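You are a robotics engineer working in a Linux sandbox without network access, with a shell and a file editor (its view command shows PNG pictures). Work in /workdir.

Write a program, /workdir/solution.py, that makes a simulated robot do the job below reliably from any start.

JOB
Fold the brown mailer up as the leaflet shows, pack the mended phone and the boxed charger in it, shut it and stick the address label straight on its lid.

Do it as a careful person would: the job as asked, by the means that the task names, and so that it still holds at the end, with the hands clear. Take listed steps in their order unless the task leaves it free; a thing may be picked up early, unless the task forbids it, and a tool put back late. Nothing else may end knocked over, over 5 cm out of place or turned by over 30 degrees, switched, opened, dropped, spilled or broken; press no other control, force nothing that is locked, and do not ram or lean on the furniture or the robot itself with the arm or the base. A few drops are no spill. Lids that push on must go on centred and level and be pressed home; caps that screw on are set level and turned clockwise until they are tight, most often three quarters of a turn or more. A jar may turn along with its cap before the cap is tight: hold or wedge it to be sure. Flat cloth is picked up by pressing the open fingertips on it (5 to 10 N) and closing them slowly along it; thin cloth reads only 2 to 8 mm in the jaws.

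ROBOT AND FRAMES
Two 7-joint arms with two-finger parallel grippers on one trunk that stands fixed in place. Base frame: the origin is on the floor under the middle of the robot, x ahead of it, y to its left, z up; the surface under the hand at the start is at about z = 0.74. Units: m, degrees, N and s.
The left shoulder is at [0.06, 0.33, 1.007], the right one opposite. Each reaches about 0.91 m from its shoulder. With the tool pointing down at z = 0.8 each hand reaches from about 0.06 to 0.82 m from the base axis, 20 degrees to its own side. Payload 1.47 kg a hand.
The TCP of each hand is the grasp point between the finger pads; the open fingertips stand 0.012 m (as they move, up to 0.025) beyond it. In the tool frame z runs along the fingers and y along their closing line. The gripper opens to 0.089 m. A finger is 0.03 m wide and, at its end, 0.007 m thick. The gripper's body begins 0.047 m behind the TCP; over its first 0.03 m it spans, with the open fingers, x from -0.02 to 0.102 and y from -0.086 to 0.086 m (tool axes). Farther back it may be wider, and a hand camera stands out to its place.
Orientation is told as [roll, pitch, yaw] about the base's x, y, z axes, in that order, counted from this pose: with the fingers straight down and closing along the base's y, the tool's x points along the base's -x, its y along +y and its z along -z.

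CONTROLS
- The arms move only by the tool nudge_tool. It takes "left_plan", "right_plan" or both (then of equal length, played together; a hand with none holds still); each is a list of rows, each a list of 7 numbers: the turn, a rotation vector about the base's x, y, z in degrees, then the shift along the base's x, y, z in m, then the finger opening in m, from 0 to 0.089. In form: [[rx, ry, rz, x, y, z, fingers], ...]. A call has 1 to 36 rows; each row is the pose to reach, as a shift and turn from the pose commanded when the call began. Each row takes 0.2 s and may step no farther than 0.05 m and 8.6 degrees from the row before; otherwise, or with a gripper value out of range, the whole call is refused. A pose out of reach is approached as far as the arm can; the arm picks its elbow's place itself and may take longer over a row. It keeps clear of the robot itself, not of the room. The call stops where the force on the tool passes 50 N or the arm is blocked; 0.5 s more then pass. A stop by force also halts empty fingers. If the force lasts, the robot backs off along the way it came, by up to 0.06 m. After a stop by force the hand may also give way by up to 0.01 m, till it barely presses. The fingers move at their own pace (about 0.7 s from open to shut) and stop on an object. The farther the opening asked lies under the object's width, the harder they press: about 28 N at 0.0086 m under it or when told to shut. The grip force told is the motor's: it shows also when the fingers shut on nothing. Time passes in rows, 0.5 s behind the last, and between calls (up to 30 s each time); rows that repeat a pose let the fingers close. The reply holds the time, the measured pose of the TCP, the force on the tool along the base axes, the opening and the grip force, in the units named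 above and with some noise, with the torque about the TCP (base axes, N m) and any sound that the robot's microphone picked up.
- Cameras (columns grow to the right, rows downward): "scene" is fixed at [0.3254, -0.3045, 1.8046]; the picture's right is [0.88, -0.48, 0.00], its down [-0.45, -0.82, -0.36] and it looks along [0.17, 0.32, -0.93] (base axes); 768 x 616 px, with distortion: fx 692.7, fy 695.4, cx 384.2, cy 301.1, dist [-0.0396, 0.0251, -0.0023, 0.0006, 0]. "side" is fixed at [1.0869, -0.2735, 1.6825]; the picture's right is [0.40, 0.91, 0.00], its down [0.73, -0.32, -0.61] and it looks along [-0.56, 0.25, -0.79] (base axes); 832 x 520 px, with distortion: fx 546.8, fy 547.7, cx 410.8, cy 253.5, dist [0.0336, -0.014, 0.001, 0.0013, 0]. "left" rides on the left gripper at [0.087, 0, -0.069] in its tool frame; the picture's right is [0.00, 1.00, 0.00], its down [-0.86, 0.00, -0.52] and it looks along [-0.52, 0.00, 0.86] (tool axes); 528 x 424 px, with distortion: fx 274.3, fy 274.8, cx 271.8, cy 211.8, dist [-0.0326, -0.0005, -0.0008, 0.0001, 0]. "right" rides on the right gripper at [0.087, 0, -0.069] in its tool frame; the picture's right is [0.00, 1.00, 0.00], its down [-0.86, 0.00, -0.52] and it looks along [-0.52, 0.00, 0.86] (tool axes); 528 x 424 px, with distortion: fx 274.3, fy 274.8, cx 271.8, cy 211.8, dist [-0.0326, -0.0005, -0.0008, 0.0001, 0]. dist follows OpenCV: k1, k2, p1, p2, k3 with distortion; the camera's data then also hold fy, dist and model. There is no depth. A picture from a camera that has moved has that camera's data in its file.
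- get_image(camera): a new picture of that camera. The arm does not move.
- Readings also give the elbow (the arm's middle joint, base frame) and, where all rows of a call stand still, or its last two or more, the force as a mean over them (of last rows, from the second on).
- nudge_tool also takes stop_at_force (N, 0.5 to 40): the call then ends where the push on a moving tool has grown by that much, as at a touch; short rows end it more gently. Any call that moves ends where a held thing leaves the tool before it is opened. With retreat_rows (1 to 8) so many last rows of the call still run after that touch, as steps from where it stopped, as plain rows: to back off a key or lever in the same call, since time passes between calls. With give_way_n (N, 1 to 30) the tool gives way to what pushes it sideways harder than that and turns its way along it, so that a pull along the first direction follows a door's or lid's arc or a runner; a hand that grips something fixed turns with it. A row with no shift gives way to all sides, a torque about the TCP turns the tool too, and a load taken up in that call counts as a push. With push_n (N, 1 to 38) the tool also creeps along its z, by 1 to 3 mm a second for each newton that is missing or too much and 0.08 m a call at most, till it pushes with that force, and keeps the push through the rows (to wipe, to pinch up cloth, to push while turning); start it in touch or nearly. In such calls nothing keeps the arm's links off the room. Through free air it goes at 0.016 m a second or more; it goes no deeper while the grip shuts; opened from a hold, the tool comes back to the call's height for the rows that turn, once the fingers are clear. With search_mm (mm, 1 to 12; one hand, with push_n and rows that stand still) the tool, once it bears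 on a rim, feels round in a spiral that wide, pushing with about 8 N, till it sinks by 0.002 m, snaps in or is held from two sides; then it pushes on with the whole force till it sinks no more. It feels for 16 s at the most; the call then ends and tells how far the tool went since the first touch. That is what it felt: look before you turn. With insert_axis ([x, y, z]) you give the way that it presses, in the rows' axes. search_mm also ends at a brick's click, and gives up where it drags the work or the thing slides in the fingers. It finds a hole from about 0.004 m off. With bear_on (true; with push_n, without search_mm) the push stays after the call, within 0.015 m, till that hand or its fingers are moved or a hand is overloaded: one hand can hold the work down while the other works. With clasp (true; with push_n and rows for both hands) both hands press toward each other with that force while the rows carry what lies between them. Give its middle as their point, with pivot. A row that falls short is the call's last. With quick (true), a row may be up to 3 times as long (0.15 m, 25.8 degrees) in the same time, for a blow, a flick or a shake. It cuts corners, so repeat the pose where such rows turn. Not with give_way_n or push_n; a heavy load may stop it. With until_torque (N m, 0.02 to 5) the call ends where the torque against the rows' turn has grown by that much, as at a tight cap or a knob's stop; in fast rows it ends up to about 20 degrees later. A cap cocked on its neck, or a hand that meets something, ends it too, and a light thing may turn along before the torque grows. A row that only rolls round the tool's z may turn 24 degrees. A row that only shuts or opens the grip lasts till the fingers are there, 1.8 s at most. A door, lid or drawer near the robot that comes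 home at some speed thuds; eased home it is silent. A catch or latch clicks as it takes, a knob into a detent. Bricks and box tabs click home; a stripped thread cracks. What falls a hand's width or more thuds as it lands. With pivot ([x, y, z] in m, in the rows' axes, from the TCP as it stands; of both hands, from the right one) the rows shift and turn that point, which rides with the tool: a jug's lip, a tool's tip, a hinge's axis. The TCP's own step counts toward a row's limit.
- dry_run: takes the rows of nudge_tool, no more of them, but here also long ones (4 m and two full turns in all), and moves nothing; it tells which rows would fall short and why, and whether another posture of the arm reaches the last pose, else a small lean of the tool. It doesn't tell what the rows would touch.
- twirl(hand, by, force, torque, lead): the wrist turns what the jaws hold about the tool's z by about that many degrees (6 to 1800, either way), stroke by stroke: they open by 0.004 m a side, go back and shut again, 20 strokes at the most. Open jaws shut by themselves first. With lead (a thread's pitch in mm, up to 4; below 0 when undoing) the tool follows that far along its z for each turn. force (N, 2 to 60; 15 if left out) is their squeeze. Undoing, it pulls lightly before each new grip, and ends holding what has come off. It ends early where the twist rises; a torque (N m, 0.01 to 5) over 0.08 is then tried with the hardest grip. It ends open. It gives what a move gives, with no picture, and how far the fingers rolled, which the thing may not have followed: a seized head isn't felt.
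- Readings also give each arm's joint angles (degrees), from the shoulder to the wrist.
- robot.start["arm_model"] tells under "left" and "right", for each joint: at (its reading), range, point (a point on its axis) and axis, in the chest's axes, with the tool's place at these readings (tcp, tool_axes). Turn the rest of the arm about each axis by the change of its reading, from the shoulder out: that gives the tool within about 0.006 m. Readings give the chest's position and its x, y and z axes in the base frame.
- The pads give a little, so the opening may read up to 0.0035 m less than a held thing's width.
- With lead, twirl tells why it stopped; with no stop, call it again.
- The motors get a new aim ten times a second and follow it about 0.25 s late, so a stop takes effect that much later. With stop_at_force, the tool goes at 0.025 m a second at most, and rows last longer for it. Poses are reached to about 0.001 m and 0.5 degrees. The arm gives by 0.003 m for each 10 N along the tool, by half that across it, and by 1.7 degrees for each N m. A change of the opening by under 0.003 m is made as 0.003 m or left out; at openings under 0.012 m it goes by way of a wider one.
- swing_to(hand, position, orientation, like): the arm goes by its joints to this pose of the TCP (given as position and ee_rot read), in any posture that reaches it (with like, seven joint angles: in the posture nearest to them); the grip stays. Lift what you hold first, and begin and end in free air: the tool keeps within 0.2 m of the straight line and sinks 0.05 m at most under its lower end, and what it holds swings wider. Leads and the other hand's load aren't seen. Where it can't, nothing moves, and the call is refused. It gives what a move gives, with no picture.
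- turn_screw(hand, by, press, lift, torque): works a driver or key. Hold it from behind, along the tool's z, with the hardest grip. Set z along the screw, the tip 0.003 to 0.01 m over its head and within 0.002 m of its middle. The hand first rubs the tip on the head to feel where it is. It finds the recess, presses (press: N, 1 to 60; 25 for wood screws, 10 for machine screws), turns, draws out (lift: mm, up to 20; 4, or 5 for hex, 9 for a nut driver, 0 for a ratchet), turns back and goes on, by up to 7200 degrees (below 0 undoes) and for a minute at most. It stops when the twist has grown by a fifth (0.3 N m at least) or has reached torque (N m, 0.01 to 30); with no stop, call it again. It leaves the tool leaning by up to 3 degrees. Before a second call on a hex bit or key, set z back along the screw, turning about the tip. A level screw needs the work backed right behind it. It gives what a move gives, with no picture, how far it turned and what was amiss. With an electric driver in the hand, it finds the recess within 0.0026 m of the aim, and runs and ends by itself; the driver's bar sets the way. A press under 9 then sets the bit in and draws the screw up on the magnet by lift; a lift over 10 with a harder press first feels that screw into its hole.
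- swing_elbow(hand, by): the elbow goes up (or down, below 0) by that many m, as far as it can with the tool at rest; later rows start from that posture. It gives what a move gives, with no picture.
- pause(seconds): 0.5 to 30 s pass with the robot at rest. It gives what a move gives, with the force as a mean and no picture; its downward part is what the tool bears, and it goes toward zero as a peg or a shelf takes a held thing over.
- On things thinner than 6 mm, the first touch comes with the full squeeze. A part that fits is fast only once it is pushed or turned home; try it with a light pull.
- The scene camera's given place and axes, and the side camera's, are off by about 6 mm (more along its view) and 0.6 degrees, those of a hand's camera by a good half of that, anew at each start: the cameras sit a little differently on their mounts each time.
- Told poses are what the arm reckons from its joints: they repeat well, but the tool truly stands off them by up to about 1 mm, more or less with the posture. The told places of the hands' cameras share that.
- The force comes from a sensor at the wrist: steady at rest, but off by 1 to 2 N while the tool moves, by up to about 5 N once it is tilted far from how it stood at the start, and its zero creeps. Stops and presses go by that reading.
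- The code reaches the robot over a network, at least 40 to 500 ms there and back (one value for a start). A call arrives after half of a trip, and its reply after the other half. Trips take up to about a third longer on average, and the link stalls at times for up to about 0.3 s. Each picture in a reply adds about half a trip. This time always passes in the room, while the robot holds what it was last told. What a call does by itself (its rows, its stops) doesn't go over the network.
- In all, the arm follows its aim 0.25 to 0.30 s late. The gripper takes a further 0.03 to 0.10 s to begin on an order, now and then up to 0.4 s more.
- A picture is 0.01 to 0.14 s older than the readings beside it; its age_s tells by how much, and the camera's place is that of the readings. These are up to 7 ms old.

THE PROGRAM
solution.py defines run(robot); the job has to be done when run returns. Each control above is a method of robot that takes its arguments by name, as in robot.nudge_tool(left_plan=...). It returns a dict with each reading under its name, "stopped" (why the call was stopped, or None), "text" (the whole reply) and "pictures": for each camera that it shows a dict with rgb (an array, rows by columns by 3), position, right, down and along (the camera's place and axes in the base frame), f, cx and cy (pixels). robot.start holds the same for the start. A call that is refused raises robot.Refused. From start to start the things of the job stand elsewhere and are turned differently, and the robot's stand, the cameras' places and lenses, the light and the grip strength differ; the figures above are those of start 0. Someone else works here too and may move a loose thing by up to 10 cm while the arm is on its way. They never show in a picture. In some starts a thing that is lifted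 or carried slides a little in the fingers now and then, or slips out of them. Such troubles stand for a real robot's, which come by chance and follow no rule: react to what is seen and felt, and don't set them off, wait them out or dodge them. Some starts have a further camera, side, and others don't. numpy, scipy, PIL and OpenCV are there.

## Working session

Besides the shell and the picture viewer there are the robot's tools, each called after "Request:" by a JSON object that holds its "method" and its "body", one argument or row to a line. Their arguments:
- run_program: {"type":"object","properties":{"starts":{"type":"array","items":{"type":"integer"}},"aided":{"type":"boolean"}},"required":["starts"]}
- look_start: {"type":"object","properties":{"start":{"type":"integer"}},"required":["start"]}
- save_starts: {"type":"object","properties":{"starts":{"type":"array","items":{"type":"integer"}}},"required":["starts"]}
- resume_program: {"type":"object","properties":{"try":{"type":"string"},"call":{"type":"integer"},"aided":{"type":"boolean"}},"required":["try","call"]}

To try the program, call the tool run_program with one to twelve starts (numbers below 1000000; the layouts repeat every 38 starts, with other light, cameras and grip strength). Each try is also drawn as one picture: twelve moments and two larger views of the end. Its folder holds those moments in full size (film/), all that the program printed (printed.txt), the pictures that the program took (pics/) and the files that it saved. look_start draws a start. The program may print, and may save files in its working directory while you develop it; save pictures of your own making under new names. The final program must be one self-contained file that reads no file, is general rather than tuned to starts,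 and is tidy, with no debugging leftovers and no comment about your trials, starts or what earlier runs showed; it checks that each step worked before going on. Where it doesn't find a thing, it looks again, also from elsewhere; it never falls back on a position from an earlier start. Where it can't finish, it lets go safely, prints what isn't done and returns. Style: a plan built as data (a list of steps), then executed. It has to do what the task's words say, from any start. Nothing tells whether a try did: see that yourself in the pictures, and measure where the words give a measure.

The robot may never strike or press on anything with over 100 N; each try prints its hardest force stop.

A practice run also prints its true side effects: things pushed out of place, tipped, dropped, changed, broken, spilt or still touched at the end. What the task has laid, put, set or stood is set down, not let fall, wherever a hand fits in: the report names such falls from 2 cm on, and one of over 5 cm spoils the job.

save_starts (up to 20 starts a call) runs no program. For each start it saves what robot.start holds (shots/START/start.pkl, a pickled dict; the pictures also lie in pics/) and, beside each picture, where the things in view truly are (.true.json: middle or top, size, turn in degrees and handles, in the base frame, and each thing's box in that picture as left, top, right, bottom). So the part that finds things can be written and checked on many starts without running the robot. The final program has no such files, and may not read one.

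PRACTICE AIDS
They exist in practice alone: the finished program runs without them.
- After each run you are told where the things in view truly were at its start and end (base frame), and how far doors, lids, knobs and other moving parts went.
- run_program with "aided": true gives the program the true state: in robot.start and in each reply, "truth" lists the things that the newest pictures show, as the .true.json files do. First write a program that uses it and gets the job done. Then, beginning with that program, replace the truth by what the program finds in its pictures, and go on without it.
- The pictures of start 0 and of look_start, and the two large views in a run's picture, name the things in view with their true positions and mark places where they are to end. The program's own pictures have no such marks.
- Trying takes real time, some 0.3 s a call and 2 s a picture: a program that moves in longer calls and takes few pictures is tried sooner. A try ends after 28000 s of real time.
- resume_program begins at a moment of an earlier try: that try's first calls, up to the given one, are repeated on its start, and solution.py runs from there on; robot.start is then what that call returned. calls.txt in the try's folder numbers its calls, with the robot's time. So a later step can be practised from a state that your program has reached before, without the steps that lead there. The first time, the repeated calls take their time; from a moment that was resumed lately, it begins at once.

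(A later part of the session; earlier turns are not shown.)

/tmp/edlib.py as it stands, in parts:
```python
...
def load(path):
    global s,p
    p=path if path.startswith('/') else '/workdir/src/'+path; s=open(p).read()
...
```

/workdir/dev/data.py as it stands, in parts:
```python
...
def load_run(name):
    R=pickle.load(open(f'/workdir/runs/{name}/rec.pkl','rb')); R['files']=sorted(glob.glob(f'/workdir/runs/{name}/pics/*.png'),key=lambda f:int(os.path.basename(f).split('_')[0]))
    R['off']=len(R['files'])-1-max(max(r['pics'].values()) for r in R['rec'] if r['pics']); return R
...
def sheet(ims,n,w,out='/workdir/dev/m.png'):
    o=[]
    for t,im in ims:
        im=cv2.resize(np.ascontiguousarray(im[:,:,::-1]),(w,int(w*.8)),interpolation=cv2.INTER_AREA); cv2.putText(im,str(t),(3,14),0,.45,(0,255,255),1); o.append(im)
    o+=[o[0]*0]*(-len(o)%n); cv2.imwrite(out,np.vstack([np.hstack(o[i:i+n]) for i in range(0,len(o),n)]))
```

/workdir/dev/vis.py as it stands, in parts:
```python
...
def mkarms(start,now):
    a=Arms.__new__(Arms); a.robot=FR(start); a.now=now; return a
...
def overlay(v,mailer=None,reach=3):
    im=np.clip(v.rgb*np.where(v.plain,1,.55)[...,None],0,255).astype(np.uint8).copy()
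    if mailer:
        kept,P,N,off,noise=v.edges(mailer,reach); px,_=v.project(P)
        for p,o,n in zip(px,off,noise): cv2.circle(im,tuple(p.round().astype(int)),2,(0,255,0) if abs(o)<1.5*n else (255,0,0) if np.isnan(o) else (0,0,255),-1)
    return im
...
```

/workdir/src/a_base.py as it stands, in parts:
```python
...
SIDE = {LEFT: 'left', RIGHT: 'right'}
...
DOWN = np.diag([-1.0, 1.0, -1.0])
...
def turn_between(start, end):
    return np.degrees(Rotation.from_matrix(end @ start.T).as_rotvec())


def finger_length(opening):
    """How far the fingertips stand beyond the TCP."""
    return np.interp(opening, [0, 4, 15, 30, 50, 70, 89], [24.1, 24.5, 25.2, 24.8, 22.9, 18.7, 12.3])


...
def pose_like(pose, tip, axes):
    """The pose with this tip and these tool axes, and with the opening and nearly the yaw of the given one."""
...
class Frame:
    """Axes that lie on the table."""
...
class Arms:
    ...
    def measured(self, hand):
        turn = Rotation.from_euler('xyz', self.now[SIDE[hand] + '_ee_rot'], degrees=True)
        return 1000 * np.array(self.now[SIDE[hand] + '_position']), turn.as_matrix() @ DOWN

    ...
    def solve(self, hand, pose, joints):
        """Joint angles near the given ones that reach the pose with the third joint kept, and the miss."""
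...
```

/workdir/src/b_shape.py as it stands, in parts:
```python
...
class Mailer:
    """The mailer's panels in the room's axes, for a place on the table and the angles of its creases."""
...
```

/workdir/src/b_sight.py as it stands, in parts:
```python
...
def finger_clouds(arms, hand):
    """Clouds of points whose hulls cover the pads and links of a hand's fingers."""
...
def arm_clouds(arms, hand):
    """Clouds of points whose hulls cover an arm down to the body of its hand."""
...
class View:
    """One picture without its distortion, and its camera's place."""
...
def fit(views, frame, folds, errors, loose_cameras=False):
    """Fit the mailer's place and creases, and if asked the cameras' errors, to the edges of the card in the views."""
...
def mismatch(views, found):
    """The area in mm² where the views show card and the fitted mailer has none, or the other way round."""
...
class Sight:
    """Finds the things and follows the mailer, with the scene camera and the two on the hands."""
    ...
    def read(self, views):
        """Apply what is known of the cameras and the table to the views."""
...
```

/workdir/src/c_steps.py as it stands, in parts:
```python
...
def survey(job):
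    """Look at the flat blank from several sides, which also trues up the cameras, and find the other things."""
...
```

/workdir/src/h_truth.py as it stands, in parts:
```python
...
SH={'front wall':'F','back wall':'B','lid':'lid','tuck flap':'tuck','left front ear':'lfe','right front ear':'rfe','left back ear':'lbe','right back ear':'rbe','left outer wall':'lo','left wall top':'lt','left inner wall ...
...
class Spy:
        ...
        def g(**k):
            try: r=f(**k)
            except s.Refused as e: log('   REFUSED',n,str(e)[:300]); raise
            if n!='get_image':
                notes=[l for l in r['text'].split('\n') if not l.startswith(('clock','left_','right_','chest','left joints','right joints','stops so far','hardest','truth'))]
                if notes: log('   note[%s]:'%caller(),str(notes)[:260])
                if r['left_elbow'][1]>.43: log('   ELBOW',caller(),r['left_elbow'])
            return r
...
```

Request:
{"method": "run_program", "body": {
  "starts": [1028,1034,1041,1052]
}}

```text
start 1028: the program ran to its end; ended at 842 s after 494 calls; force stops 0; side effects: none; picture: runs/099_start1028/film.png
truly, at the start (base frame, m): brown mailer middle [0.588, -0.024, 0.742], turned -151.0 degrees; mended phone middle [0.727, -0.356, 0.754], turned -17.0 degrees; brown mailer inside top [0.59, -0.028, 0.743], turned -151.0 degrees; boxed charger middle [0.693, -0.468, 0.756], turned -17.0 degrees; address label middle [0.596, 0.28, 0.815], turned -86.0 degrees; brown mailer right front ear middle [0.45, -0.009, 0.742], turned to -0.0 degrees (shut 90.0, open 0.0); brown mailer front wall middle [0.548, 0.047, 0.742], turned to -0.0 degrees (shut 90.0, open 0.0); brown mailer right inner wall middle [0.422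, -0.118, 0.741], turned to -0.0 degrees (shut 90.0, open 0.0); brown mailer right outer wall middle [0.48, -0.085, 0.742], turned to -0.0 degrees (shut 90.0, open 0.0); brown mailer right wall top middle [0.45, -0.102, 0.742], turned to -0.0 degrees (shut 90.0, open 0.0); brown mailer right back ear middle [0.53, -0.15, 0.742], turned to -0.0 degrees (shut 90.0, open 0.0); brown mailer right lid wing middle [0.577, -0.217, 0.742], turned to -0.0 degrees (shut 90.0, open 0.0); brown mailer left front ear middle [0.646, 0.101, 0.742], turned to -0.0 degrees (shut 90.0, open 0.0); label feeder middle [0.656, 0.285, 0.777], turned -86.0 degrees
truly, at the end (base frame, m): brown mailer middle [0.488, -0.024, 0.741], turned -90.0 degrees; mended phone middle [0.488, -0.025, 0.751], turned -1.0 degrees; boxed charger middle [0.489, -0.024, 0.769], turned -90.0 degrees; address label middle [0.492, -0.024, 0.802], turned -91.0 degrees; brown mailer right wall top middle [0.488, -0.114, 0.802], turned to 92.3 degrees (shut 90.0, open 0.0); brown mailer right outer wall middle [0.488, -0.117, 0.772], turned to 89.6 degrees (shut 90.0, open 0.0); brown mailer right lid wing middle [0.489, -0.104, 0.778], turned to 93.5 degrees (shut 90.0, open 0.0); brown mailer right inner wall middle [0.488, -0.11, 0.773], turned to 87.0 degrees (shut 90.0, open 0.0); brown mailer right back ear middle [0.516, -0.114, 0.77], turned to 89.5 degrees (shut 90.0, open 0.0); brown mailer left wall top middle [0.489, 0.066, 0.802], turned to 92.0 degrees (shut 90.0, open 0.0); brown mailer left lid wing middle [0.49, 0.057, 0.778], turned to 92.2 degrees (shut 90.0, open 0.0); brown mailer lid middle [0.489, -0.024, 0.8], turned to 91.5 degrees (shut 90.0, open 0.0); brown mailer left outer wall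 middle [0.489, 0.07, 0.772], turned to 89.6 degrees (shut 90.0, open 0.0); brown mailer left front ear middle [0.459, 0.066, 0.771], turned to 89.4 degrees (shut 90.0, open 0.0); brown mailer left inner wall middle [0.489, 0.063, 0.773], turned to 87.3 degrees (shut 90.0, open 0.0); brown mailer left back ear middle [0.517, 0.066, 0.77], turned to 89.5 degrees (shut 90.0, open 0.0)
truly, parts that move: brown mailer right front ear turns from 90 (shut) to 0 (open) degrees: -0 at the start, -11.3 to 162.8 on the way, 89.4 at the end; brown mailer front wall turns from 90 (shut) to 0 (open) degrees: -0 at the start, -0.2 to 140.3 on the way, 89.3 at the end; brown mailer right inner wall turns from 90 (shut) to 0 (open) degrees: -0 at the start, -0 to 124.7 on the way, 87 at the end; brown mailer right outer wall turns from 90 (shut) to 0 (open) degrees: -0 at the start, -0 to 90.4 on the way, 89.6 at the end; brown mailer right wall top turns from 90 (shut) to 0 (open) degrees: -0 at the start, -8.6 to 99.5 on the way, 92.3 at the end; brown mailer right back ear turns from 90 (shut) to 0 (open) degrees: -0 at the start, -28.6 to 150.4 on the way, 89.5 at the end; brown mailer right lid wing turns from 90 (shut) to 0 (open) degrees: -0 at the start, -0 to 172 on the way, 93.5 at the end; brown mailer left front ear turns from 90 (shut) to 0 (open) degrees: -0 at the start, -11.3 to 168 on the way, 89.4 at the end
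find the things: done
crease the back wall: done
stand the back wall up: done
stand the front wall up: done
fold the right front ear in: done
fold the right back ear in: done
raise the right side: done
fold the left front ear in: done
fold the left back ear in: done
raise the left side: done
stand the long walls upright: done
roll the left wall down and lock it: done
roll the right wall down and lock it: done
set the box where there is room: done
fold the left wing: done
fold the right wing: done
fold the tuck flap: done
pack the phone: done
pack the charger: done
shut the lid: done
lay the label on the lid: done
The label lies 4 mm off the middle of the lid and 0.2 degrees askew.
press the label down: done

start 1034: the program ran to its end; ended at 739 s after 467 calls; force stops 0; side effects: none; picture: runs/099_start1034/film.png
truly, at the start (base frame, m): brown mailer middle [0.587, -0.094, 0.741], turned -63.0 degrees; mended phone middle [0.728, -0.367, 0.754], turned 38.0 degrees; brown mailer inside top [0.59, -0.092, 0.743], turned -63.0 degrees; boxed charger middle [0.8, -0.46, 0.756], turned 38.0 degrees; address label middle [0.684, 0.229, 0.815], turned -60.0 degrees; brown mailer right front ear middle [0.567, -0.231, 0.741], turned to -0.0 degrees (shut 90.0, open 0.0); brown mailer left inner wall middle [0.499, 0.075, 0.741], turned to -0.0 degrees (shut 90.0, open 0.0); brown mailer right inner wall middle [0.674, -0.264, 0.741], turned to -0.0 degrees (shut 90.0, open 0.0); brown mailer left front ear middle [0.463, -0.031, 0.741], turned to -0.0 degrees (shut 90.0, open 0.0); brown mailer left wall top middle [0.514, 0.046, 0.741], turned to -0.0 degrees (shut 90.0, open 0.0); brown mailer right wall top middle [0.659, -0.234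, 0.741], turned to -0.0 degrees (shut 90.0, open 0.0); brown mailer right outer wall middle [0.643, -0.204, 0.741], turned to -0.0 degrees (shut 90.0, open 0.0); brown mailer left outer wall middle [0.53, 0.016, 0.741], turned to -0.0 degrees (shut 90.0, open 0.0); brown mailer front wall middle [0.514, -0.132, 0.741], turned to 0.0 degrees (shut 90.0, open 0.0); yellow job board middle [0.762, -0.411, 0.743], turned 38.0 degrees; brown mailer left back ear middle [0.607, 0.043, 0.741], turned to 0.0 degrees (shut 90.0, open 0.0)
truly, at the end (base frame, m): brown mailer middle [0.488, -0.024, 0.741], turned -88.0 degrees; mended phone middle [0.487, -0.025, 0.751], turned 1.0 degrees; brown mailer inside top [0.492, -0.024, 0.743], turned -88.0 degrees; boxed charger middle [0.488, -0.022, 0.769], turned 92.0 degrees; address label middle [0.494, -0.024, 0.802], turned -88.0 degrees; brown mailer right wall top middle [0.491, -0.114, 0.802], turned to 92.4 degrees (shut 90.0, open 0.0); brown mailer right outer wall middle [0.491, -0.118, 0.772], turned to 89.6 degrees (shut 90.0, open 0.0); brown mailer right lid wing middle [0.492, -0.104, 0.778], turned to 93.8 degrees (shut 90.0, open 0.0); brown mailer right inner wall middle [0.491, -0.11, 0.773], turned to 86.9 degrees (shut 90.0, open 0.0); brown mailer right front ear middle [0.462, -0.115, 0.771], turned to 89.4 degrees (shut 90.0, open 0.0); brown mailer right back ear middle [0.52, -0.113, 0.77], turned to 89.5 degrees (shut 90.0, open 0.0); brown mailer left wall top middle [0.486, 0.066, 0.803], turned to 87.1 degrees (shut 90.0, open 0.0); brown mailer left lid wing middle [0.487, 0.057, 0.778], turned to 93.0 degrees (shut 90.0, open 0.0); brown mailer lid middle [0.489, -0.024, 0.8], turned to 91.5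 degrees (shut 90.0, open 0.0); brown mailer left outer wall middle [0.485, 0.069, 0.772], turned to 89.6 degrees (shut 90.0, open 0.0); brown mailer left inner wall middle [0.486, 0.062, 0.773], turned to 92.2 degrees (shut 90.0, open 0.0)
truly, parts that move: brown mailer right front ear turns from 90 (shut) to 0 (open) degrees: -0 at the start, -12.1 to 165.5 on the way, 89.4 at the end; brown mailer left inner wall turns from 90 (shut) to 0 (open) degrees: -0 at the start, -0 to 120.1 on the way, 92.2 at the end; brown mailer right inner wall turns from 90 (shut) to 0 (open) degrees: -0 at the start, -0 to 115.2 on the way, 86.9 at the end; brown mailer left front ear turns from 90 (shut) to 0 (open) degrees: -0 at the start, -12.1 to 170.7 on the way, 89.4 at the end; brown mailer left wall top turns from 90 (shut) to 0 (open) degrees: -0 at the start, -0.8 to 91.8 on the way, 87.1 at the end; brown mailer right wall top turns from 90 (shut) to 0 (open) degrees: -0 at the start, -3.8 to 99.3 on the way, 92.4 at the end; brown mailer right outer wall turns from 90 (shut) to 0 (open) degrees: -0 at the start, -0 to 90.4 on the way, 89.6 at the end; brown mailer left outer wall turns from 90 (shut) to 0 (open) degrees: -0 at the start, -0 to 90.4 on the way, 89.6 at the end
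find the things: done
crease the back wall: done
stand the back wall up: done
stand the front wall up: done
fold the right front ear in: done
fold the right back ear in: done
raise the right side: done
fold the left front ear in: done
fold the left back ear in: done
raise the left side: done
stand the long walls upright: done
roll the left wall down and lock it: done
roll the right wall down and lock it: done
set the box where there is room: done
fold the left wing: done
fold the right wing: done
fold the tuck flap: done
pack the phone: done
pack the charger: done
shut the lid: done
lay the label on the lid: done
The label lies 7 mm off the middle of the lid and 0.3 degrees askew.
press the label down: done

start 1041: the program ran to its end; ended at 337 s after 219 calls; force stops 0; side effects: none; picture: runs/099_start1041/film.png
truly, at the start (base frame, m): brown mailer middle [0.577, 0.141, 0.741], turned -62.0 degrees; mended phone middle [0.634, -0.231, 0.754], turned 20.0 degrees; brown mailer inside top [0.581, 0.143, 0.743], turned -62.0 degrees; boxed charger middle [0.673, -0.341, 0.756], turned 20.0 degrees; address label middle [0.631, 0.422, 0.815], turned -81.0 degrees; brown mailer left wall top middle [0.502, 0.28, 0.741], turned to -0.0 degrees (shut 90.0, open 0.0); brown mailer left inner wall middle [0.486, 0.309, 0.741], turned to -0.0 degrees (shut 90.0, open 0.0); brown mailer left outer wall middle [0.518, 0.25, 0.741], turned to -0.0 degrees (shut 90.0, open 0.0); brown mailer left front ear middle [0.453, 0.202, 0.741], turned to -0.0 degrees (shut 90.0, open 0.0); brown mailer left back ear middle [0.594, 0.278, 0.741], turned to 0.0 degrees (shut 90.0, open 0.0); brown mailer front wall middle [0.505, 0.102, 0.741],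 turned to 0.0 degrees (shut 90.0, open 0.0); brown mailer back wall middle [0.649, 0.18, 0.741], turned to -0.0 degrees (shut 90.0, open 0.0); brown mailer left lid wing middle [0.67, 0.31, 0.741], turned to 0.0 degrees (shut 90.0, open 0.0); label feeder middle [0.69, 0.432, 0.777], turned -81.0 degrees; brown mailer lid middle [0.72, 0.218, 0.741], turned to -0.0 degrees (shut 90.0, open 0.0); brown mailer right front ear middle [0.56, 0.004, 0.741], turned to -0.0 degrees (shut 90.0, open 0.0)
truly, at the end (base frame, m): brown mailer middle [0.461, 0.028, 0.741], turned -89.0 degrees; mended phone middle [0.634, -0.234, 0.754], turned 20.0 degrees; brown mailer inside top [0.465, 0.028, 0.743], turned -89.0 degrees; boxed charger middle [0.675, -0.344, 0.756], turned 20.0 degrees; address label middle [0.631, 0.422, 0.815], turned -81.0 degrees; brown mailer left inner wall middle [0.459, 0.193, 0.808], turned to -0.0 degrees (shut 90.0, open 0.0); brown mailer right inner wall middle [0.462, -0.141, 0.802], turned to 0.1 degrees (shut 90.0, open 0.0); brown mailer right lid wing middle [0.553, -0.075, 0.845], turned to 1.1 degrees (shut 90.0, open 0.0); brown mailer left lid wing middle [0.552, 0.134, 0.845], turned to 0.1 degrees (shut 90.0, open 0.0); brown mailer left wall top middle [0.459, 0.169, 0.785], turned to 0.8 degrees (shut 90.0, open 0.0); brown mailer right wall top middle [0.462, -0.116, 0.781], turned to 0.7 degrees (shut 90.0, open 0.0); brown mailer right front ear middle [0.422, -0.064, 0.776], turned to 85.7 degrees (shut 90.0, open 0.0); brown mailer left front ear middle [0.42, 0.119, 0.776], turned to 88.0 degrees (shut 90.0, open 0.0); brown mailer right back ear middle [0.503, -0.066, 0.777], turned to 76.3 degrees (shut 90.0, open 0.0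); brown mailer left outer wall middle [0.46, 0.144, 0.762], turned to 42.4 degrees (shut 90.0, open 0.0); brown mailer left back ear middle [0.501, 0.124, 0.777], turned to 77.0 degrees (shut 90.0, open 0.0)
truly, parts that move: brown mailer left wall top turns from 90 (shut) to 0 (open) degrees: -0 at the start, -0 to 1.1 on the way, 0.8 at the end; brown mailer left inner wall turns from 90 (shut) to 0 (open) degrees: -0 at the start, -0 to -0 on the way, -0 at the end; brown mailer left outer wall turns from 90 (shut) to 0 (open) degrees: -0 at the start, -0 to 82.9 on the way, 42.4 at the end; brown mailer left front ear turns from 90 (shut) to 0 (open) degrees: -0 at the start, -12.4 to 170.3 on the way, 88 at the end; brown mailer left back ear turns from 90 (shut) to 0 (open) degrees: 0 at the start, -29.7 to 149.1 on the way, 77 at the end; brown mailer front wall turns from 90 (shut) to 0 (open) degrees: 0 at the start, -0.2 to 140.8 on the way, 70.5 at the end; brown mailer back wall turns from 90 (shut) to 0 (open) degrees: -0 at the start, -0 to 147.8 on the way, 68.7 at the end; brown mailer left lid wing turns from 90 (shut) to 0 (open) degrees: 0 at the start, 0 to 0.1 on the way, 0.1 at the end
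find the things: done
crease the back wall: done
stand the back wall up: done
stand the front wall up: done
fold the right front ear in: done
fold the right back ear in: done
raise the right side: done
fold the left front ear in: done
fold the left back ear in: done
raise the left side: not folded far enough: left outer wall
raise the left side: not folded far enough: left outer wall
raise the left side: not folded far enough: left outer wall
Not done: raise the left side; stand the long walls upright; roll the left wall down and lock it; roll the right wall down and lock it; set the box where there is room; fold the left wing; fold the right wing; fold the tuck flap; pack the phone; pack the charger; shut the lid; lay the label on the lid; press the label down

start 1052: the program ran to its end; ended at 769 s after 478 calls; force stops 0; side effects: none; picture: runs/099_start1052/film.png
truly, at the start (base frame, m): brown mailer middle [0.457, -0.086, 0.741], turned -85.0 degrees; mended phone middle [0.651, -0.392, 0.754], turned -91.0 degrees; brown mailer inside top [0.461, -0.085, 0.743], turned -85.0 degrees; boxed charger middle [0.534, -0.39, 0.756], turned -91.0 degrees; address label middle [0.554, 0.171, 0.815], turned -59.0 degrees; brown mailer right inner wall middle [0.473, -0.276, 0.741], turned to -0.0 degrees (shut 90.0, open 0.0); yellow job board middle [0.596, -0.391, 0.743], turned -91.0 degrees; brown mailer right wall top middle [0.47, -0.243, 0.741], turned to -0.0 degrees (shut 90.0, open 0.0); brown mailer right outer wall middle [0.467, -0.209, 0.741], turned to -0.0 degrees (shut 90.0, open 0.0); brown mailer left back ear middle [0.528, 0.033, 0.741], turned to 0.0 degrees (shut 90.0, open 0.0); brown mailer right front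 ear middle [0.386, -0.205, 0.741], turned to -0.0 degrees (shut 90.0, open 0.0); brown mailer left outer wall middle [0.447, 0.038, 0.741], turned to -0.0 degrees (shut 90.0, open 0.0); brown mailer left wall top middle [0.444, 0.071, 0.741], turned to -0.0 degrees (shut 90.0, open 0.0); brown mailer left inner wall middle [0.441, 0.104, 0.741], turned to -0.0 degrees (shut 90.0, open 0.0); brown mailer left lid wing middle [0.61, 0.032, 0.741], turned to 0.0 degrees (shut 90.0, open 0.0); brown mailer back wall middle [0.539, -0.079, 0.741], turned to -0.0 degrees (shut 90.0, open 0.0)
truly, at the end (base frame, m): brown mailer middle [0.499, -0.095, 0.741], turned -90.0 degrees; mended phone middle [0.499, -0.095, 0.751], turned -180.0 degrees; brown mailer inside top [0.503, -0.095, 0.743], turned -90.0 degrees; boxed charger middle [0.5, -0.095, 0.769], turned -90.0 degrees; address label middle [0.5, -0.094, 0.802], turned -90.0 degrees; brown mailer right wall top middle [0.499, -0.186, 0.802], turned to 90.5 degrees (shut 90.0, open 0.0); brown mailer right lid wing middle [0.501, -0.177, 0.778], turned to 92.1 degrees (shut 90.0, open 0.0); brown mailer right outer wall middle [0.499, -0.189, 0.772], turned to 89.5 degrees (shut 90.0, open 0.0); brown mailer right inner wall middle [0.499, -0.182, 0.773], turned to 88.8 degrees (shut 90.0, open 0.0); brown mailer right front ear middle [0.47, -0.186, 0.771], turned to 89.4 degrees (shut 90.0, open 0.0); brown mailer right back ear middle [0.528, -0.185, 0.77], turned to 89.5 degrees (shut 90.0, open 0.0); brown mailer left wall top middle [0.499, -0.005, 0.802], turned to 90.5 degrees (shut 90.0, open 0.0); brown mailer left lid wing middle [0.5, -0.014, 0.778], turned to 92.5 degrees (shut 90.0, open 0.0);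 brown mailer lid middle [0.5, -0.095, 0.8], turned to 91.5 degrees (shut 90.0, open 0.0); brown mailer left outer wall middle [0.499, -0.002, 0.772], turned to 89.5 degrees (shut 90.0, open 0.0); brown mailer left front ear middle [0.47, -0.005, 0.771], turned to 89.4 degrees (shut 90.0, open 0.0)
truly, parts that move: brown mailer right inner wall turns from 90 (shut) to 0 (open) degrees: -0 at the start, -0 to 124.2 on the way, 88.8 at the end; brown mailer right wall top turns from 90 (shut) to 0 (open) degrees: -0 at the start, -8 to 99.4 on the way, 90.5 at the end; brown mailer right outer wall turns from 90 (shut) to 0 (open) degrees: -0 at the start, -0 to 90.4 on the way, 89.5 at the end; brown mailer left back ear turns from 90 (shut) to 0 (open) degrees: 0 at the start, -30.3 to 147 on the way, 89.5 at the end; brown mailer right front ear turns from 90 (shut) to 0 (open) degrees: -0 at the start, -10.8 to 161.5 on the way, 89.4 at the end; brown mailer left outer wall turns from 90 (shut) to 0 (open) degrees: -0 at the start, -0 to 90.4 on the way, 89.5 at the end; brown mailer left wall top turns from 90 (shut) to 0 (open) degrees: -0 at the start, -2.3 to 94.4 on the way, 90.5 at the end; brown mailer left inner wall turns from 90 (shut) to 0 (open) degrees: -0 at the start, -0 to 120.3 on the way, 88.8 at the end
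find the things: done
crease the back wall: done
stand the back wall up: done
stand the front wall up: done
fold the right front ear in: done
fold the right back ear in: done
raise the right side: done
fold the left front ear in: done
fold the left back ear in: done
raise the left side: done
stand the long walls upright: done
roll the left wall down and lock it: done
roll the right wall down and lock it: done
set the box where there is room: done
fold the left wing: done
fold the right wing: done
fold the tuck flap: done
pack the phone: done
pack the charger: done
shut the lid: done
lay the label on the lid: done
The label lies 3 mm off the middle of the lid and 0.7 degrees askew.
press the label down: done
```

```bash
cd /workdir; ls runs/099_start1041 runs/099_start1041/pics | tail -24; cat runs/099_start1041/pics/$(ls runs/099_start1041/pics | grep json | tail -1); tail -45 runs/099_start1041/calls.txt | tr '\n' ';'; cat dev/grid.py; sed -n 12,60p dev/vis.py; cat dev/data.py
```

```text
212_scene.json
212_scene.png
213_left.json
213_left.png
214_right.json
214_right.png
219_scene.json
219_scene.png
220_left.json
220_left.png
221_right.json
221_right.png
226_scene.json
226_scene.png
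227_left.json
227_left.png
228_right.json
228_right.png
236_scene.json
236_scene.png
237_left.json
237_left.png
238_right.json
238_right.png
{"position": [0.4557, -0.2588, 1.0635], "right": [-0.9999, -0.0162, -0.0007], "down": [-0.0142, 0.8576, 0.5141], "along": [-0.0078, 0.514, -0.8578], "f": 274.3, "cx": 271.8, "cy": 211.8, "fy": 274.8, "dist": [-0.0326, -0.0005, -0.0008, 0.0001, 0], "model": "radial", "age_s": 0.023}175 261.7 s swing_to;176 263.7 s nudge_tool;177 268.1 s nudge_tool;178 270.5 s nudge_tool;179 270.6 s get_image;180 270.8 s get_image;181 270.9 s get_image;182 273.0 s nudge_tool;183 277.4 s nudge_tool;184 280.7 s nudge_tool;185 280.8 s get_image;186 281.0 s get_image;187 281.1 s get_image;188 282.8 s nudge_tool;189 288.7 s swing_to;190 290.7 s nudge_tool;191 295.3 s nudge_tool;192 298.3 s nudge_tool;193 298.4 s get_image;194 298.6 s get_image;195 298.7 s get_image;196 300.3 s nudge_tool;197 302.3 s nudge_tool;198 306.9 s nudge_tool;199 310.0 s nudge_tool;200 310.1 s get_image;201 310.2 s get_image;202 310.4 s get_image;203 311.8 s nudge_tool;204 313.8 s nudge_tool;205 318.4 s nudge_tool;206 321.4 s nudge_tool;207 321.5 s get_image;208 321.6 s get_image;209 321.8 s get_image;210 323.4 s nudge_tool;211 325.4 s swing_to;212 326.4 s nudge_tool;213 327.2 s nudge_tool;214 330.0 s nudge_tool;215 330.8 s nudge_tool;216 336.3 s swing_to;217 336.3 s get_image;218 336.5 s get_image;219 336.6 s get_image;import sys,cv2,numpy as np
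# grid.py ncols width files...
n=int(sys.argv[1]); w=int(sys.argv[2]); ims=[]
for f in sys.argv[3:]:
    im=cv2.imread(f); im=cv2.resize(im,(w,int(w*0.8)),interpolation=cv2.INTER_AREA); cv2.putText(im,f[-28:],(3,14),0,0.45,(0,255,255),1); ims.append(im)
ims+=[ims[0]*0]*(-len(ims)%n)
cv2.imwrite('/workdir/dev/m.png',np.vstack([np.hstack(ims[i:i+n]) for i in range(0,len(ims),n)]))
    for c in cams:
        if c in r['pics']: out.append(View(c,pic(R,k,c),[cl for h in SIDE for cl in finger_clouds(a,h)+(arm_clouds(a,h) if SIDE[h]!=c else [])]))
    return out
def overlay(v,mailer=None,reach=3):
    im=np.clip(v.rgb*np.where(v.plain,1,.55)[...,None],0,255).astype(np.uint8).copy()
    if mailer:
        kept,P,N,off,noise=v.edges(mailer,reach); px,_=v.project(P)
        for p,o,n in zip(px,off,noise): cv2.circle(im,tuple(p.round().astype(int)),2,(0,255,0) if abs(o)<1.5*n else (255,0,0) if np.isnan(o) else (0,0,255),-1)
    return im
def ground(edge): return ROOM.place(outline_points(rectangle(edge+4,edge+470,-540,540),25))
def ground(edge): return ROOM.place(outline_points(rectangle(edge+4,edge+540,-540,540),25))
def calibrated(R,run):
    V=[v for k in range(5) if R['rec'][k]['kind']=='survey' or k==4 for v in mkviews(R,k)]
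    col={c:table_colour([v for v in V if v.camera==c]) for c in CAMERAS}
    e=EDGES[int(run.split('start')[1])%38]
    for v in V: v.weigh(col[v.camera],ground(e),[])
    T={}
    for r in R['rec'][:5]: T.update(r['truth'])
    f=fit(V,true_frame(T),dict.fromkeys(CREASES,0),np.zeros((3,6)),True)
    return V,col,e,f,T
RUNS=['083_start0','083_start1','083_start12','083_start22','084_start49','084_start50','084_start54','084_start60']
def true_board(T):
    p,c=[1000*np.array(T[x]['centre']) for x in('mended phone','boxed charger')]; b=p+(c-p)*55/117; return Frame(b[0],b[1],T['mended phone']['yaw'])
def err(F,G,per=360): d=G.local(F.origin); return '%.1f %.1f %.1f'%(d[0],d[1],wrap(F.yaw-G.yaw,per))
def blue(v): return np.clip(v.rgb*np.where(v.free[...,None],1,np.array([.6,.6,1]))+np.where(v.free,0,60)[...,None]*np.array([0,0,1]),0,255).astype(np.uint8)
import pickle,glob,json,numpy as np,cv2,os
def load_run(name):
    R=pickle.load(open(f'/workdir/runs/{name}/rec.pkl','rb')); R['files']=sorted(glob.glob(f'/workdir/runs/{name}/pics/*.png'),key=lambda f:int(os.path.basename(f).split('_')[0]))
    R['off']=len(R['files'])-1-max(max(r['pics'].values()) for r in R['rec'] if r['pics']); return R
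def pic(R,k,cam):
    f=R['files'][R['rec'][k]['pics'][cam]+R['off']]; assert cam in f,(f,cam)
    d=json.load(open(f[:-4]+'.json')); d={a:(np.array(b) if isinstance(b,list) else b) for a,b in d.items()}
    d['rgb']=cv2.imread(f)[:,:,::-1].copy(); d['file']=f; return d
def sheet(ims,n,w,out='/workdir/dev/m.png'):
    o=[]
    for t,im in ims:
        im=cv2.resize(np.ascontiguousarray(im[:,:,::-1]),(w,int(w*.8)),interpolation=cv2.INTER_AREA); cv2.putText(im,str(t),(3,14),0,.45,(0,255,255),1); o.append(im)
    o+=[o[0]*0]*(-len(o)%n); cv2.imwrite(out,np.vstack([np.hstack(o[i:i+n]) for i in range(0,len(o),n)]))
```

```bash
cd /workdir; P=runs/099_start1041/pics; python3 dev/grid.py 3 600 $P/212_scene.png $P/213_left.png $P/214_right.png $P/236_scene.png $P/237_left.png $P/238_right.png; ls $P | grep png | tr '\n' ' '; for d in runs/09[3458]_start*; do grep -A12 '== raise the left side' $d/log.txt | grep -m1 'track \[\]' | cut -c1-190; done;  for d in runs/09[3458]_start*; do grep -A12 '== raise the right side' $d/log.txt | grep -m1 'track \[\]' | cut -c1-190; done
```

```text
000_left.png 000_right.png 000_scene.png 000_side.png 005_scene.png 006_left.png 007_right.png 009_scene.png 010_left.png 011_right.png 013_left.png 014_right.png 018_scene.png 019_left.png 020_right.png 024_scene.png 025_left.png 026_right.png 028_scene.png 029_left.png 030_right.png 035_scene.png 036_left.png 037_right.png 042_scene.png 043_left.png 044_right.png 049_scene.png 050_left.png 051_right.png 060_scene.png 061_left.png 062_right.png 075_scene.png 076_left.png 077_right.png 085_scene.png 086_left.png 087_right.png 098_scene.png 099_left.png 100_right.png 105_scene.png 106_left.png 107_right.png 112_scene.png 113_left.png 114_right.png 123_scene.png 124_left.png 125_right.png 129_scene.png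 130_left.png 131_right.png 135_scene.png 136_left.png 137_right.png 142_scene.png 143_left.png 144_right.png 146_scene.png 147_left.png 148_right.png 153_scene.png 154_left.png 155_right.png 161_scene.png 162_left.png 163_right.png 167_scene.png 168_left.png 169_right.png 176_scene.png 177_left.png 178_right.png 183_scene.png 184_left.png 185_right.png 190_scene.png 191_left.png 192_right.png 197_scene.png 198_left.png 199_right.png 203_scene.png 204_left.png 205_right.png 212_scene.png 213_left.png 214_right.png 219_scene.png 220_left.png 221_right.png 226_scene.png 227_left.png 228_right.png 236_scene.png 237_left.png 238_right.png  30  315s track [] 155/158 156/159 156/159 108/158  410 -29 0.0 e(-1.4 0.2 -0.1) F=69 B=66 lfe=87 rfe=87 rbe=77 ro=38  | l -72 145 140 F1 -0 -1 o0.0 | r 17 -50 2 F-2 -2 19 o44.8
 30  378s track [] 143/150 141/151 143/151 106/151  358 -78 0.0 e(0.4 0.6 -0.0) F=70 B=65 lfe=83 rfe=86 rbe=78 ro=39  | l -72 145 141 F-0 0 1 o0.0 | r 17 -49 1 F-1 -2 19 o45.7
 27  305s track [] 171/174 174/177 174/177 147/180  512 -44 0.0 e(0.2 0.2 0.1) F=71 B=68 lfe=85 rfe=86 rbe=77 ro=38  | l -72 146 140 F-0 1 -0 o0.0 | r 17 -49 2 F-2 -2 19 o45.6
 30  356s track [] 112/261 113/267 111/245 73/264 158/161 154/157 153/156 106/158  312 -44 0.0 e(-0.6 0.1 0.2) F=71 B=66 lfe=79 rfe=79 rbe=79 ro=38  | l -73 145 140 F1 1 2 o0.0 | r 16 -49 3 
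 30  316s track [] 165/167 166/169 164/167 125/169  361 -185 0.0 e(-1.8 -0.6 0.4) F=69 B=68 lfe=84 rfe=83 rbe=78 ro=38  | l -74 144 140 F0 0 0 o0.0 | r 17 -48 2 F-2 -2 19 o45.5
 30  350s track [] 148/151 149/152 147/150 109/152  410 -31 0.0 e(-1.0 0.9 -0.1) F=70 B=69 lfe=87 rfe=86 rbe=74 ro=38  | l -71 145 140 F0 -2 -1 o0.0 | r 17 -48 2 F-3 -2 19 o45.7
 32  344s track [] 165/167 164/166 166/167 131/169  310 -42 0.0 e(0.8 0.8 -0.2) F=71 B=65 lfe=78/85 rfe=79 rbe=78 ro=38  | l -72 144 141 F0 -1 0 o0.0 | r 17 -49 1 F-1 -2 20 o45.8
 32  361s track [] 177/187 175/186 175/187 146/191  311 -40 1.0 e(-1.4 0.6 -0.2) F=70 B=66 lfe=80 rfe=79 rbe=77 ro=37  | l -71 144 141 F-0 0 -0 o0.0 | r 17 -49 2 F-1 -3 20 o46.8
 30  331s track [] 159/162 161/163 130/162 118/164  408 -76 0.0 e(-1.4 0.3 0.0) F=69 B=68 lfe=86 rfe=85 rbe=77 ro=38  | l -72 145 141 F-0 -1 -0 o0.0 | r 18 -48 2 F-2 -3 20 o45.1
 28  395s track [] 154/157 154/157 153/160 123/158  411 8 -1.0 e(-2.6 -1.0 0.4) F=69 B=67 lfe=91/85 rfe=87 rbe=79 ro=40  | l -72 144 140 F-0 -0 -0 o0.0 | r 17 -49 2 F-2 -3 20 o45.2
 30  306s track [] 155/158 156/159 135/161 128/160  309 -42 0.0 e(-1.5 1.2 -0.3) F=72 B=69 lid=-4 lfe=78/85 rfe=79 rbe=78 ro=38  | l -73 142 140 F1 1 1 o0.0 | r 18 -49 2 F-1 -4 21 o45.3
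 30  351s track [] 160/162 160/162 163/163 123/163  309 -41 0.0 e(-0.9 0.4 0.1) F=70 B=64 lfe=78/85 rfe=78/85 rbe=78 ro=39  | l -73 145 140 F0 -0 1 o0.0 | r 18 -48 1 F-2 -2 20 o45.1
 31  382s track [] 114/117 114/117 113/118 77/121  310 -161 0.0 e(-1.5 -0.2 -0.4) F=70 B=70 lfe=81 rfe=79 rbe=78 ro=38  | l -72 147 141 F0 -0 0 o0.0 | r 18 -48 2 F-2 -2 20 o45.6
 30  333s track [] 151/154 153/155 135/154 118/156  360 -23 0.0 e(-0.8 1.9 0.2) F=69 B=70 lfe=83 rfe=89 rbe=80 ro=38  | l -73 143 141 F-1 0 0 o0.0 | r 17 -49 3 F-2 -2 20 o46.0
 30  332s track [] 187/189 189/191 157/192 153/194  358 -181 0.0 e(-0.4 0.6 -0.1) F=70 B=68 lfe=85 rfe=83 rbe=78 ro=38  | l -72 144 141 F0 -1 0 o0.0 | r 16 -50 3 F-2 -1 20 o45.1
 30  330s track [] 153/155 155/156 121/154 126/155  359 -35 1.0 e(-0.4 0.5 -0.7) F=70 B=65 lfe=83 rfe=84 rbe=77 ro=37  | l -71 145 140 F1 0 -0 o0.0 | r 18 -49 2 F-1 -3 21 o46.5
 22  242s track [] 166/170 165/169 165/169 133/170  409 40 0.0 e(-0.4 0.1 0.0) F=70 B=72 rfe=88 lbe=-13 rbe=78  | l 0 36 3 F-2 2 19 o45.2 | r -73 -144 141 F1 0 -0 o0.0
 22  287s track [] 157/160 156/159 149/160 117/161  359 17 0.0 e(-0.2 1.1 0.3) F=70 B=72 rfe=86 lbe=-11 rbe=79  | l 1 35 3 F-2 3 19 o45.7 | r -72 -145 140 F-0 1 -1 o0.0
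 22  244s track [] 156/160 155/159 155/159 117/162  509 -46 0.0 e(0.4 0.6 0.3) F=70 B=70 rfe=86 lbe=-10 rbe=78  | l 0 36 3 F-2 4 20 o45.9 | r -74 -144 141 F0 1 0 o0.0
 22  270s track [] 133/137 134/138 132/136 83/134  310 39 0.0 e(-0.0 0.4 0.1) F=70 B=71 rfe=79 lbe=-13 rbe=80  | l 1 35 2 F-1 5 20 o45.2 | r -73 -145 140 F1 2 0 o0.0
 22  239s track [] 167/171 166/170 165/170 124/170  359 2 0.0 e(-1.5 -0.2 -0.2) F=69 B=71 rfe=83 lbe=-12 rbe=78  | l 1 35 3 F-1 3 19 o45.5 | r -71 -144 140 F0 0 -0 o0.0
 22  266s track [] 148/151 147/150 147/150 117/158  410 16 0.0 e(-0.7 0.9 -0.2) F=70 B=74 rfe=86 lbe=-12 rbe=79  | l 1 31 1 F-2 1 19 o45.7 | r -72 -145 140 F-0 -0 0 o0.0
 24  266s track [] 170/173 169/172 172/176 127/178  310 39 0.0 e(1.3 0.7 0.2) F=70 B=70 rfe=79 lbe=-12 rbe=79  | l 0 34 3 F-2 4 20 o45.1 | r -73 -144 141 F1 1 3 o0.0
 24  277s track [] 166/169 165/168 165/168 120/171  311 39 0.0 e(-0.9 0.6 0.4) F=70 B=72 rfe=79 lbe=-13 rbe=78  | l 0 33 3 F-0 5 20 o46.1 | r -73 -144 140 F-0 -1 0 o0.0
 22  252s track [] 160/163 162/165 161/164 123/166  410 -5 0.0 e(-1.1 -0.2 0.2) F=70 B=72 rfe=85 lbe=-12 rbe=78  | l 1 36 3 F-2 3 19 o44.5 | r -72 -143 141 F0 -0 0 o0.0
 23  321s track [] 154/157 153/156 125/157 109/157  409 6 0.0 e(-1.7 -0.8 -0.3) F=70 B=73 rfe=87 lbe=-14 rbe=80  | l 1 34 1 F-2 2 21 o46.1 | r -71 -143 141 F-0 -0 0 o0.0
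 22  231s track [] 160/163 160/163 160/163 116/163  309 39 0.0 e(-1.1 0.6 0.2) F=71 B=72 rfe=79 lbe=-15 rbe=78  | l 1 35 3 F-1 4 19 o42.0 | r -72 -144 141 F1 1 1 o0.0
 22  266s track [] 173/177 172/176 143/177 132/176  308 39 0.0 e(-0.5 0.8 0.1) F=70 B=70 rfe=78/85 lbe=-13 rbe=78  | l 2 35 2 F-2 3 20 o45.6 | r -73 -145 140 F-0 -1 -0 o0.0
 23  290s track [] 153/155 153/155 129/155 123/157  310 5 0.0 e(-1.0 0.1 -0.2) F=70 B=72 rfe=79 lbe=-15 rbe=78  | l 0 34 3 F-1 3 19 o45.6 | r -72 -144 139 F-1 -2 -4 o0.0
 22  256s track [] 151/161 150/161 150/161 101/162  360 17 0.0 e(-1.5 0.8 0.3) F=70 B=72 rfe=89 lbe=-14 rbe=80  | l 1 35 3 F-2 4 21 o45.2 | r -69 -144 141 F1 0 -0 o0.0
 22  250s track [] 157/160 157/160 157/160 114/161  358 2 0.0 e(-0.4 0.8 0.0) F=70 B=71 rfe=83 lbe=-12 rbe=78  | l 1 34 2 F-2 2 20 o45.1 | r -73 -145 141 F-0 0 1 o0.0
 22  249s track [] 155/158 155/158 155/158 114/159  359 18 0.0 e(0.9 0.4 0.2) F=70 B=72 rfe=85 lbe=-12 rbe=79  | l 0 34 3 F-2 4 21 o45.2 | r -73 -143 140 F1 -0 -1 o0.0
```

View /workdir/dev/m.png

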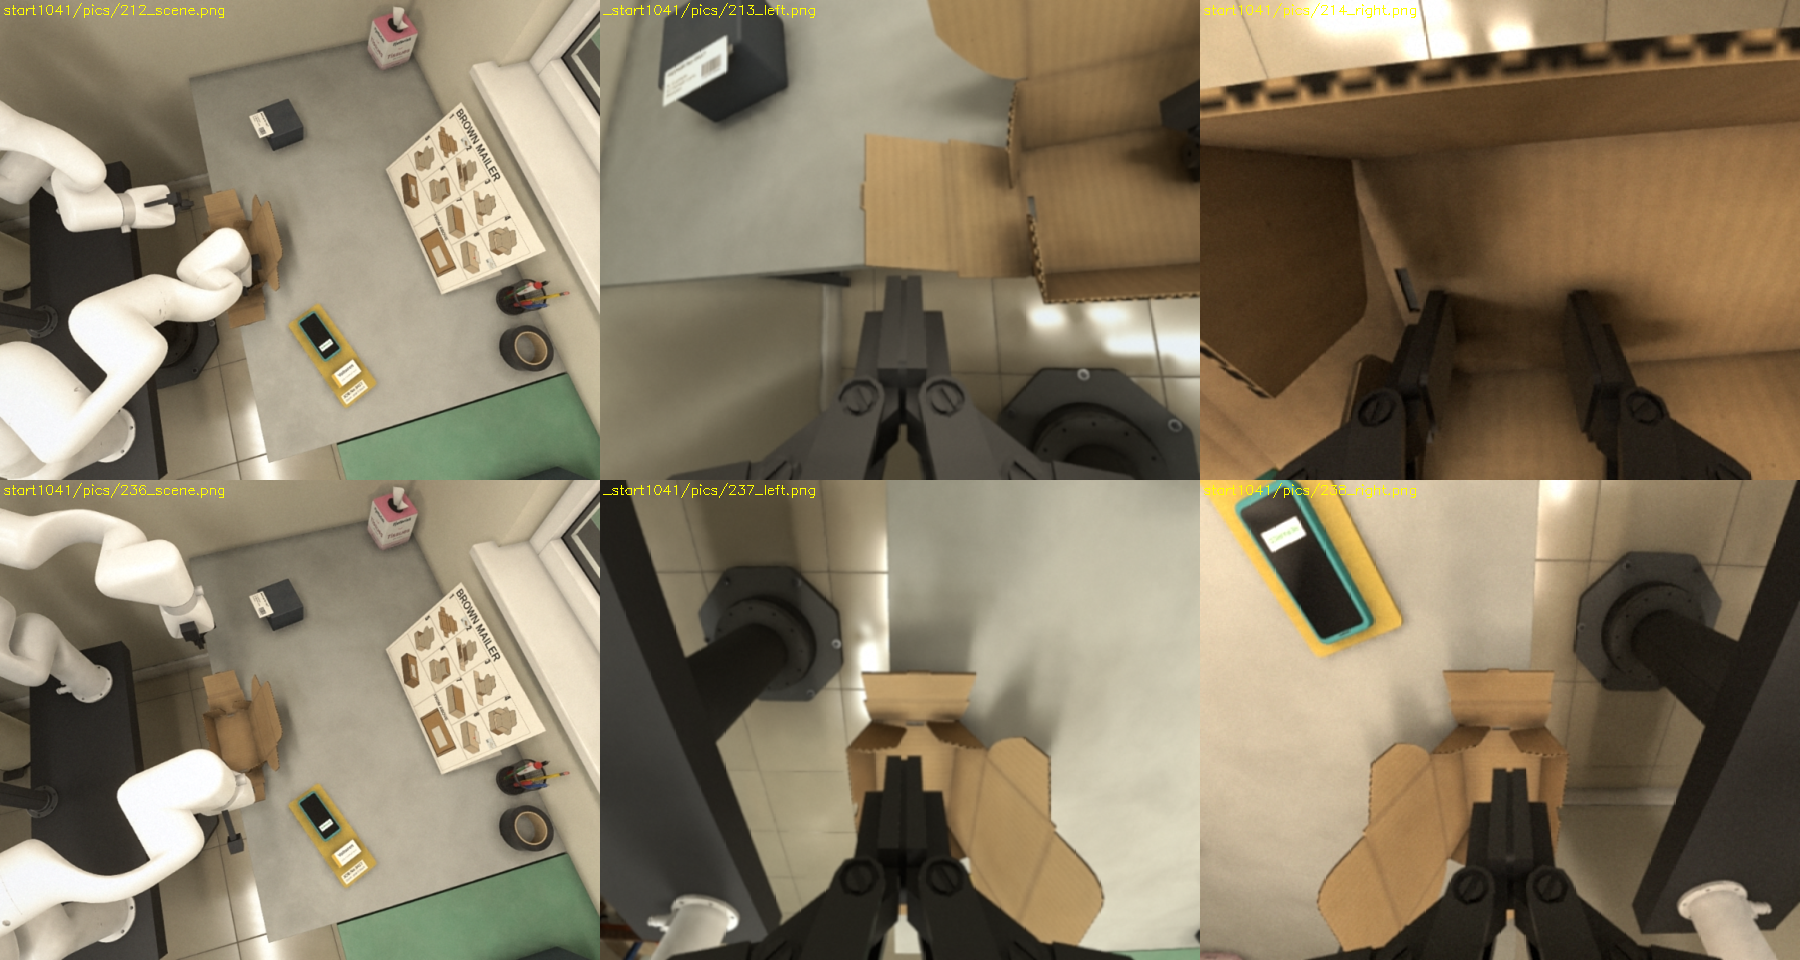

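Request:
{"method": "save_starts", "body": {
  "starts": [1041]
}}

```text
shots/1041: start.pkl, pics/000_scene.true.json, pics/000_right.true.json, pics/000_left.true.json, pics/000_side.true.json
```

```bash
cd /workdir; cat > dev/blind.py <<'EOF'
# replay of an unaided run: readings are rebuilt from the hand cameras' places, joints by IK seeded from a logged run
exec(open('/workdir/dev/vis.py').read())
def rdpic(f):
    d=json.load(open(f[:-4]+'.json')); d={a:(np.array(b) if isinstance(b,list) else b) for a,b in d.items()}
    d['rgb']=cv2.imread(f)[:,:,::-1].copy(); return d
def groups(run):
    fs=sorted(glob.glob(f'/workdir/runs/{run}/pics/*.png'),key=lambda f:int(os.path.basename(f).split('_')[0]))[4:]; G=[]; g={}
    for f in fs:
        c=f.split('_')[-1][:-4]; g[c]=f
        if c=='right': G.append(g); g={}
    return G
SEEDS=[r['now'] for n in ('098_start238','098_start225','093_start93','095_start133') for r in load_run(n)['rec']]
def blind_views(start,g):
    a=mkarms(start,dict(start)); now={}
    for h in SIDE:
        s=SIDE[h]; p0=start['pictures'][s]; t0,R0=a.measured(h); C0=np.array([p0[k] for k in('right','down','along')]).T
        p=rdpic(g[s]); C=np.array([p[k] for k in('right','down','along')]).T
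        R=C@C0.T@R0; t=1000*p['position']-R@R0.T@(1000*np.array(p0['position'])-t0)
        def dist(n):
            q,Q=mkarms(start,n).measured(h); return np.linalg.norm(q-t)+3*np.linalg.norm(turn_between(Q,R))
        n=min(SEEDS,key=dist); o=1000*n[s+'_opening']
        pose=pose_like(np.array([0,0,0,180,0,0,o]),t+R[:,2]*finger_length(o),R)
        j,miss=a.solve(h,pose,n[s+'_joint angles'])
        now.update({s+'_position':t/1000,s+'_ee_rot':Rotation.from_matrix(R@DOWN).as_euler('xyz',degrees=True),s+'_opening':o/1000,s+'_joint angles':j})
    a=mkarms(start,now)
    return [View(c,rdpic(f),[cl for h in SIDE for cl in finger_clouds(a,h)+(arm_clouds(a,h) if SIDE[h]!=c else [])]) for c,f in g.items()]
EOF
cat > dev/t_1041.py <<'EOF'
exec(open('/workdir/dev/blind.py').read())
start=pickle.load(open('/workdir/shots/1041/start.pkl','rb')); G=groups('099_start1041'); print(len(G))
S=Sight(None,None); S.survey([v for g in G[:4] for v in blind_views(start,g)]); print(S.edge,S.errors.round(1),S.table)
S.box=Frame(461,28,1); S.expected=dict(S.expected); S.expected.update({'front wall':71,'back wall':71,'right front ear':85,'left front ear':85,'right back ear':78,'left back ear':78,'right outer wall':38})
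pickle.dump((S.edge,S.errors,S.table,{k:(v.x,v.y,v.yaw) for k,v in S.places.items()}),open('/tmp/s1041.pkl','wb'))
V=S.read(blind_views(start,G[-4])); ims=[]
for a in (38,26.6,15.2,0):
    f=fit(V,S.box,{**S.expected,'left outer wall':a},S.errors)
    print(a,'%.0f %.0f %.1f'%(f.frame.x,f.frame.y,f.frame.yaw),f.matched,f.seen,[round(mismatch([v],f)) for v in V],{SH[k]:round(v) for k,v in f.folds.items()})
    if a in(38,15.2): ims+=[(f'{a} {v.camera}',overlay(v,Mailer(f.frame,f.folds))) for v in V]
sheet(ims,3,600)
EOF
sleep 5; ls shots/1041; python3 dev/t_1041.py
```

```text
pics
start.pkl
32
429.5 [[-3.   2.7 -6.5 -0.  -0.3  0.4]
 [ 1.1  2.4  2.4 -0.1  0.2 -0. ]
 [ 0.8 -4.4  0.8 -0.2  0.1  0.3]] {'scene': array([163.78003, 156.046  , 137.35799], dtype=float32), 'left': array([183.99576 , 168.17053 , 124.587395], dtype=float32), 'right': array([188.34444, 173.34305, 148.23387], dtype=float32)}
38 461 27 0.3 180 183 [286, 1521, 10] {'F': 71, 'B': 68, 'lid': 0, 'tuck': 0, 'lfe': 85, 'lbe': 80, 'lo': 36, 'lt': 1, 'li': 1, 'lw': -1, 'rfe': 85, 'rbe': 78, 'ro': 39, 'rt': 0, 'ri': 0, 'rw': 0}
26.6 461 27 0.2 180 182 [286, 1508, 10] {'F': 71, 'B': 69, 'lid': 0, 'tuck': 0, 'lfe': 85, 'lbe': 80, 'lo': 35, 'lt': 1, 'li': 1, 'lw': 0, 'rfe': 85, 'rbe': 78, 'ro': 39, 'rt': 0, 'ri': 0, 'rw': 0}
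15.2 462 27 0.2 181 182 [286, 1498, 10] {'F': 71, 'B': 69, 'lid': -1, 'tuck': 0, 'lfe': 85, 'lbe': 79, 'lo': 34, 'lt': 2, 'li': 1, 'lw': 0, 'rfe': 85, 'rbe': 78, 'ro': 39, 'rt': 0, 'ri': 0, 'rw': 0}
0 461 28 0.3 142 182 [419, 592, 10] {'F': 71, 'B': 68, 'lid': 0, 'tuck': 0, 'lfe': 85, 'lbe': 80, 'lo': 1, 'lt': 0, 'li': 0, 'lw': -1, 'rfe': 85, 'rbe': 78, 'ro': 39, 'rt': 0, 'ri': 0, 'rw': 1}
```

```bash
cd /workdir; P=runs/099_start1041/pics; python3 dev/grid.py 5 380 $P/006_left.png $P/010_left.png $P/013_left.png $P/019_left.png $P/025_left.png $P/061_left.png $P/124_left.png $P/162_left.png $P/191_left.png $P/213_left.png  $P/007_right.png $P/011_right.png $P/014_right.png $P/020_right.png $P/162_right.png 2>&1 | tail -1; python3 dev/grid.py 5 380 $P/006_left.png $P/010_left.png $P/013_left.png $P/019_left.png $P/025_left.png $P/061_left.png $P/124_left.png $P/162_left.png $P/191_left.png $P/213_left.png  $P/007_right.png $P/011_right.png $P/014_right.png $P/020_right.png $P/163_right.png
```

```text
(no output)
```

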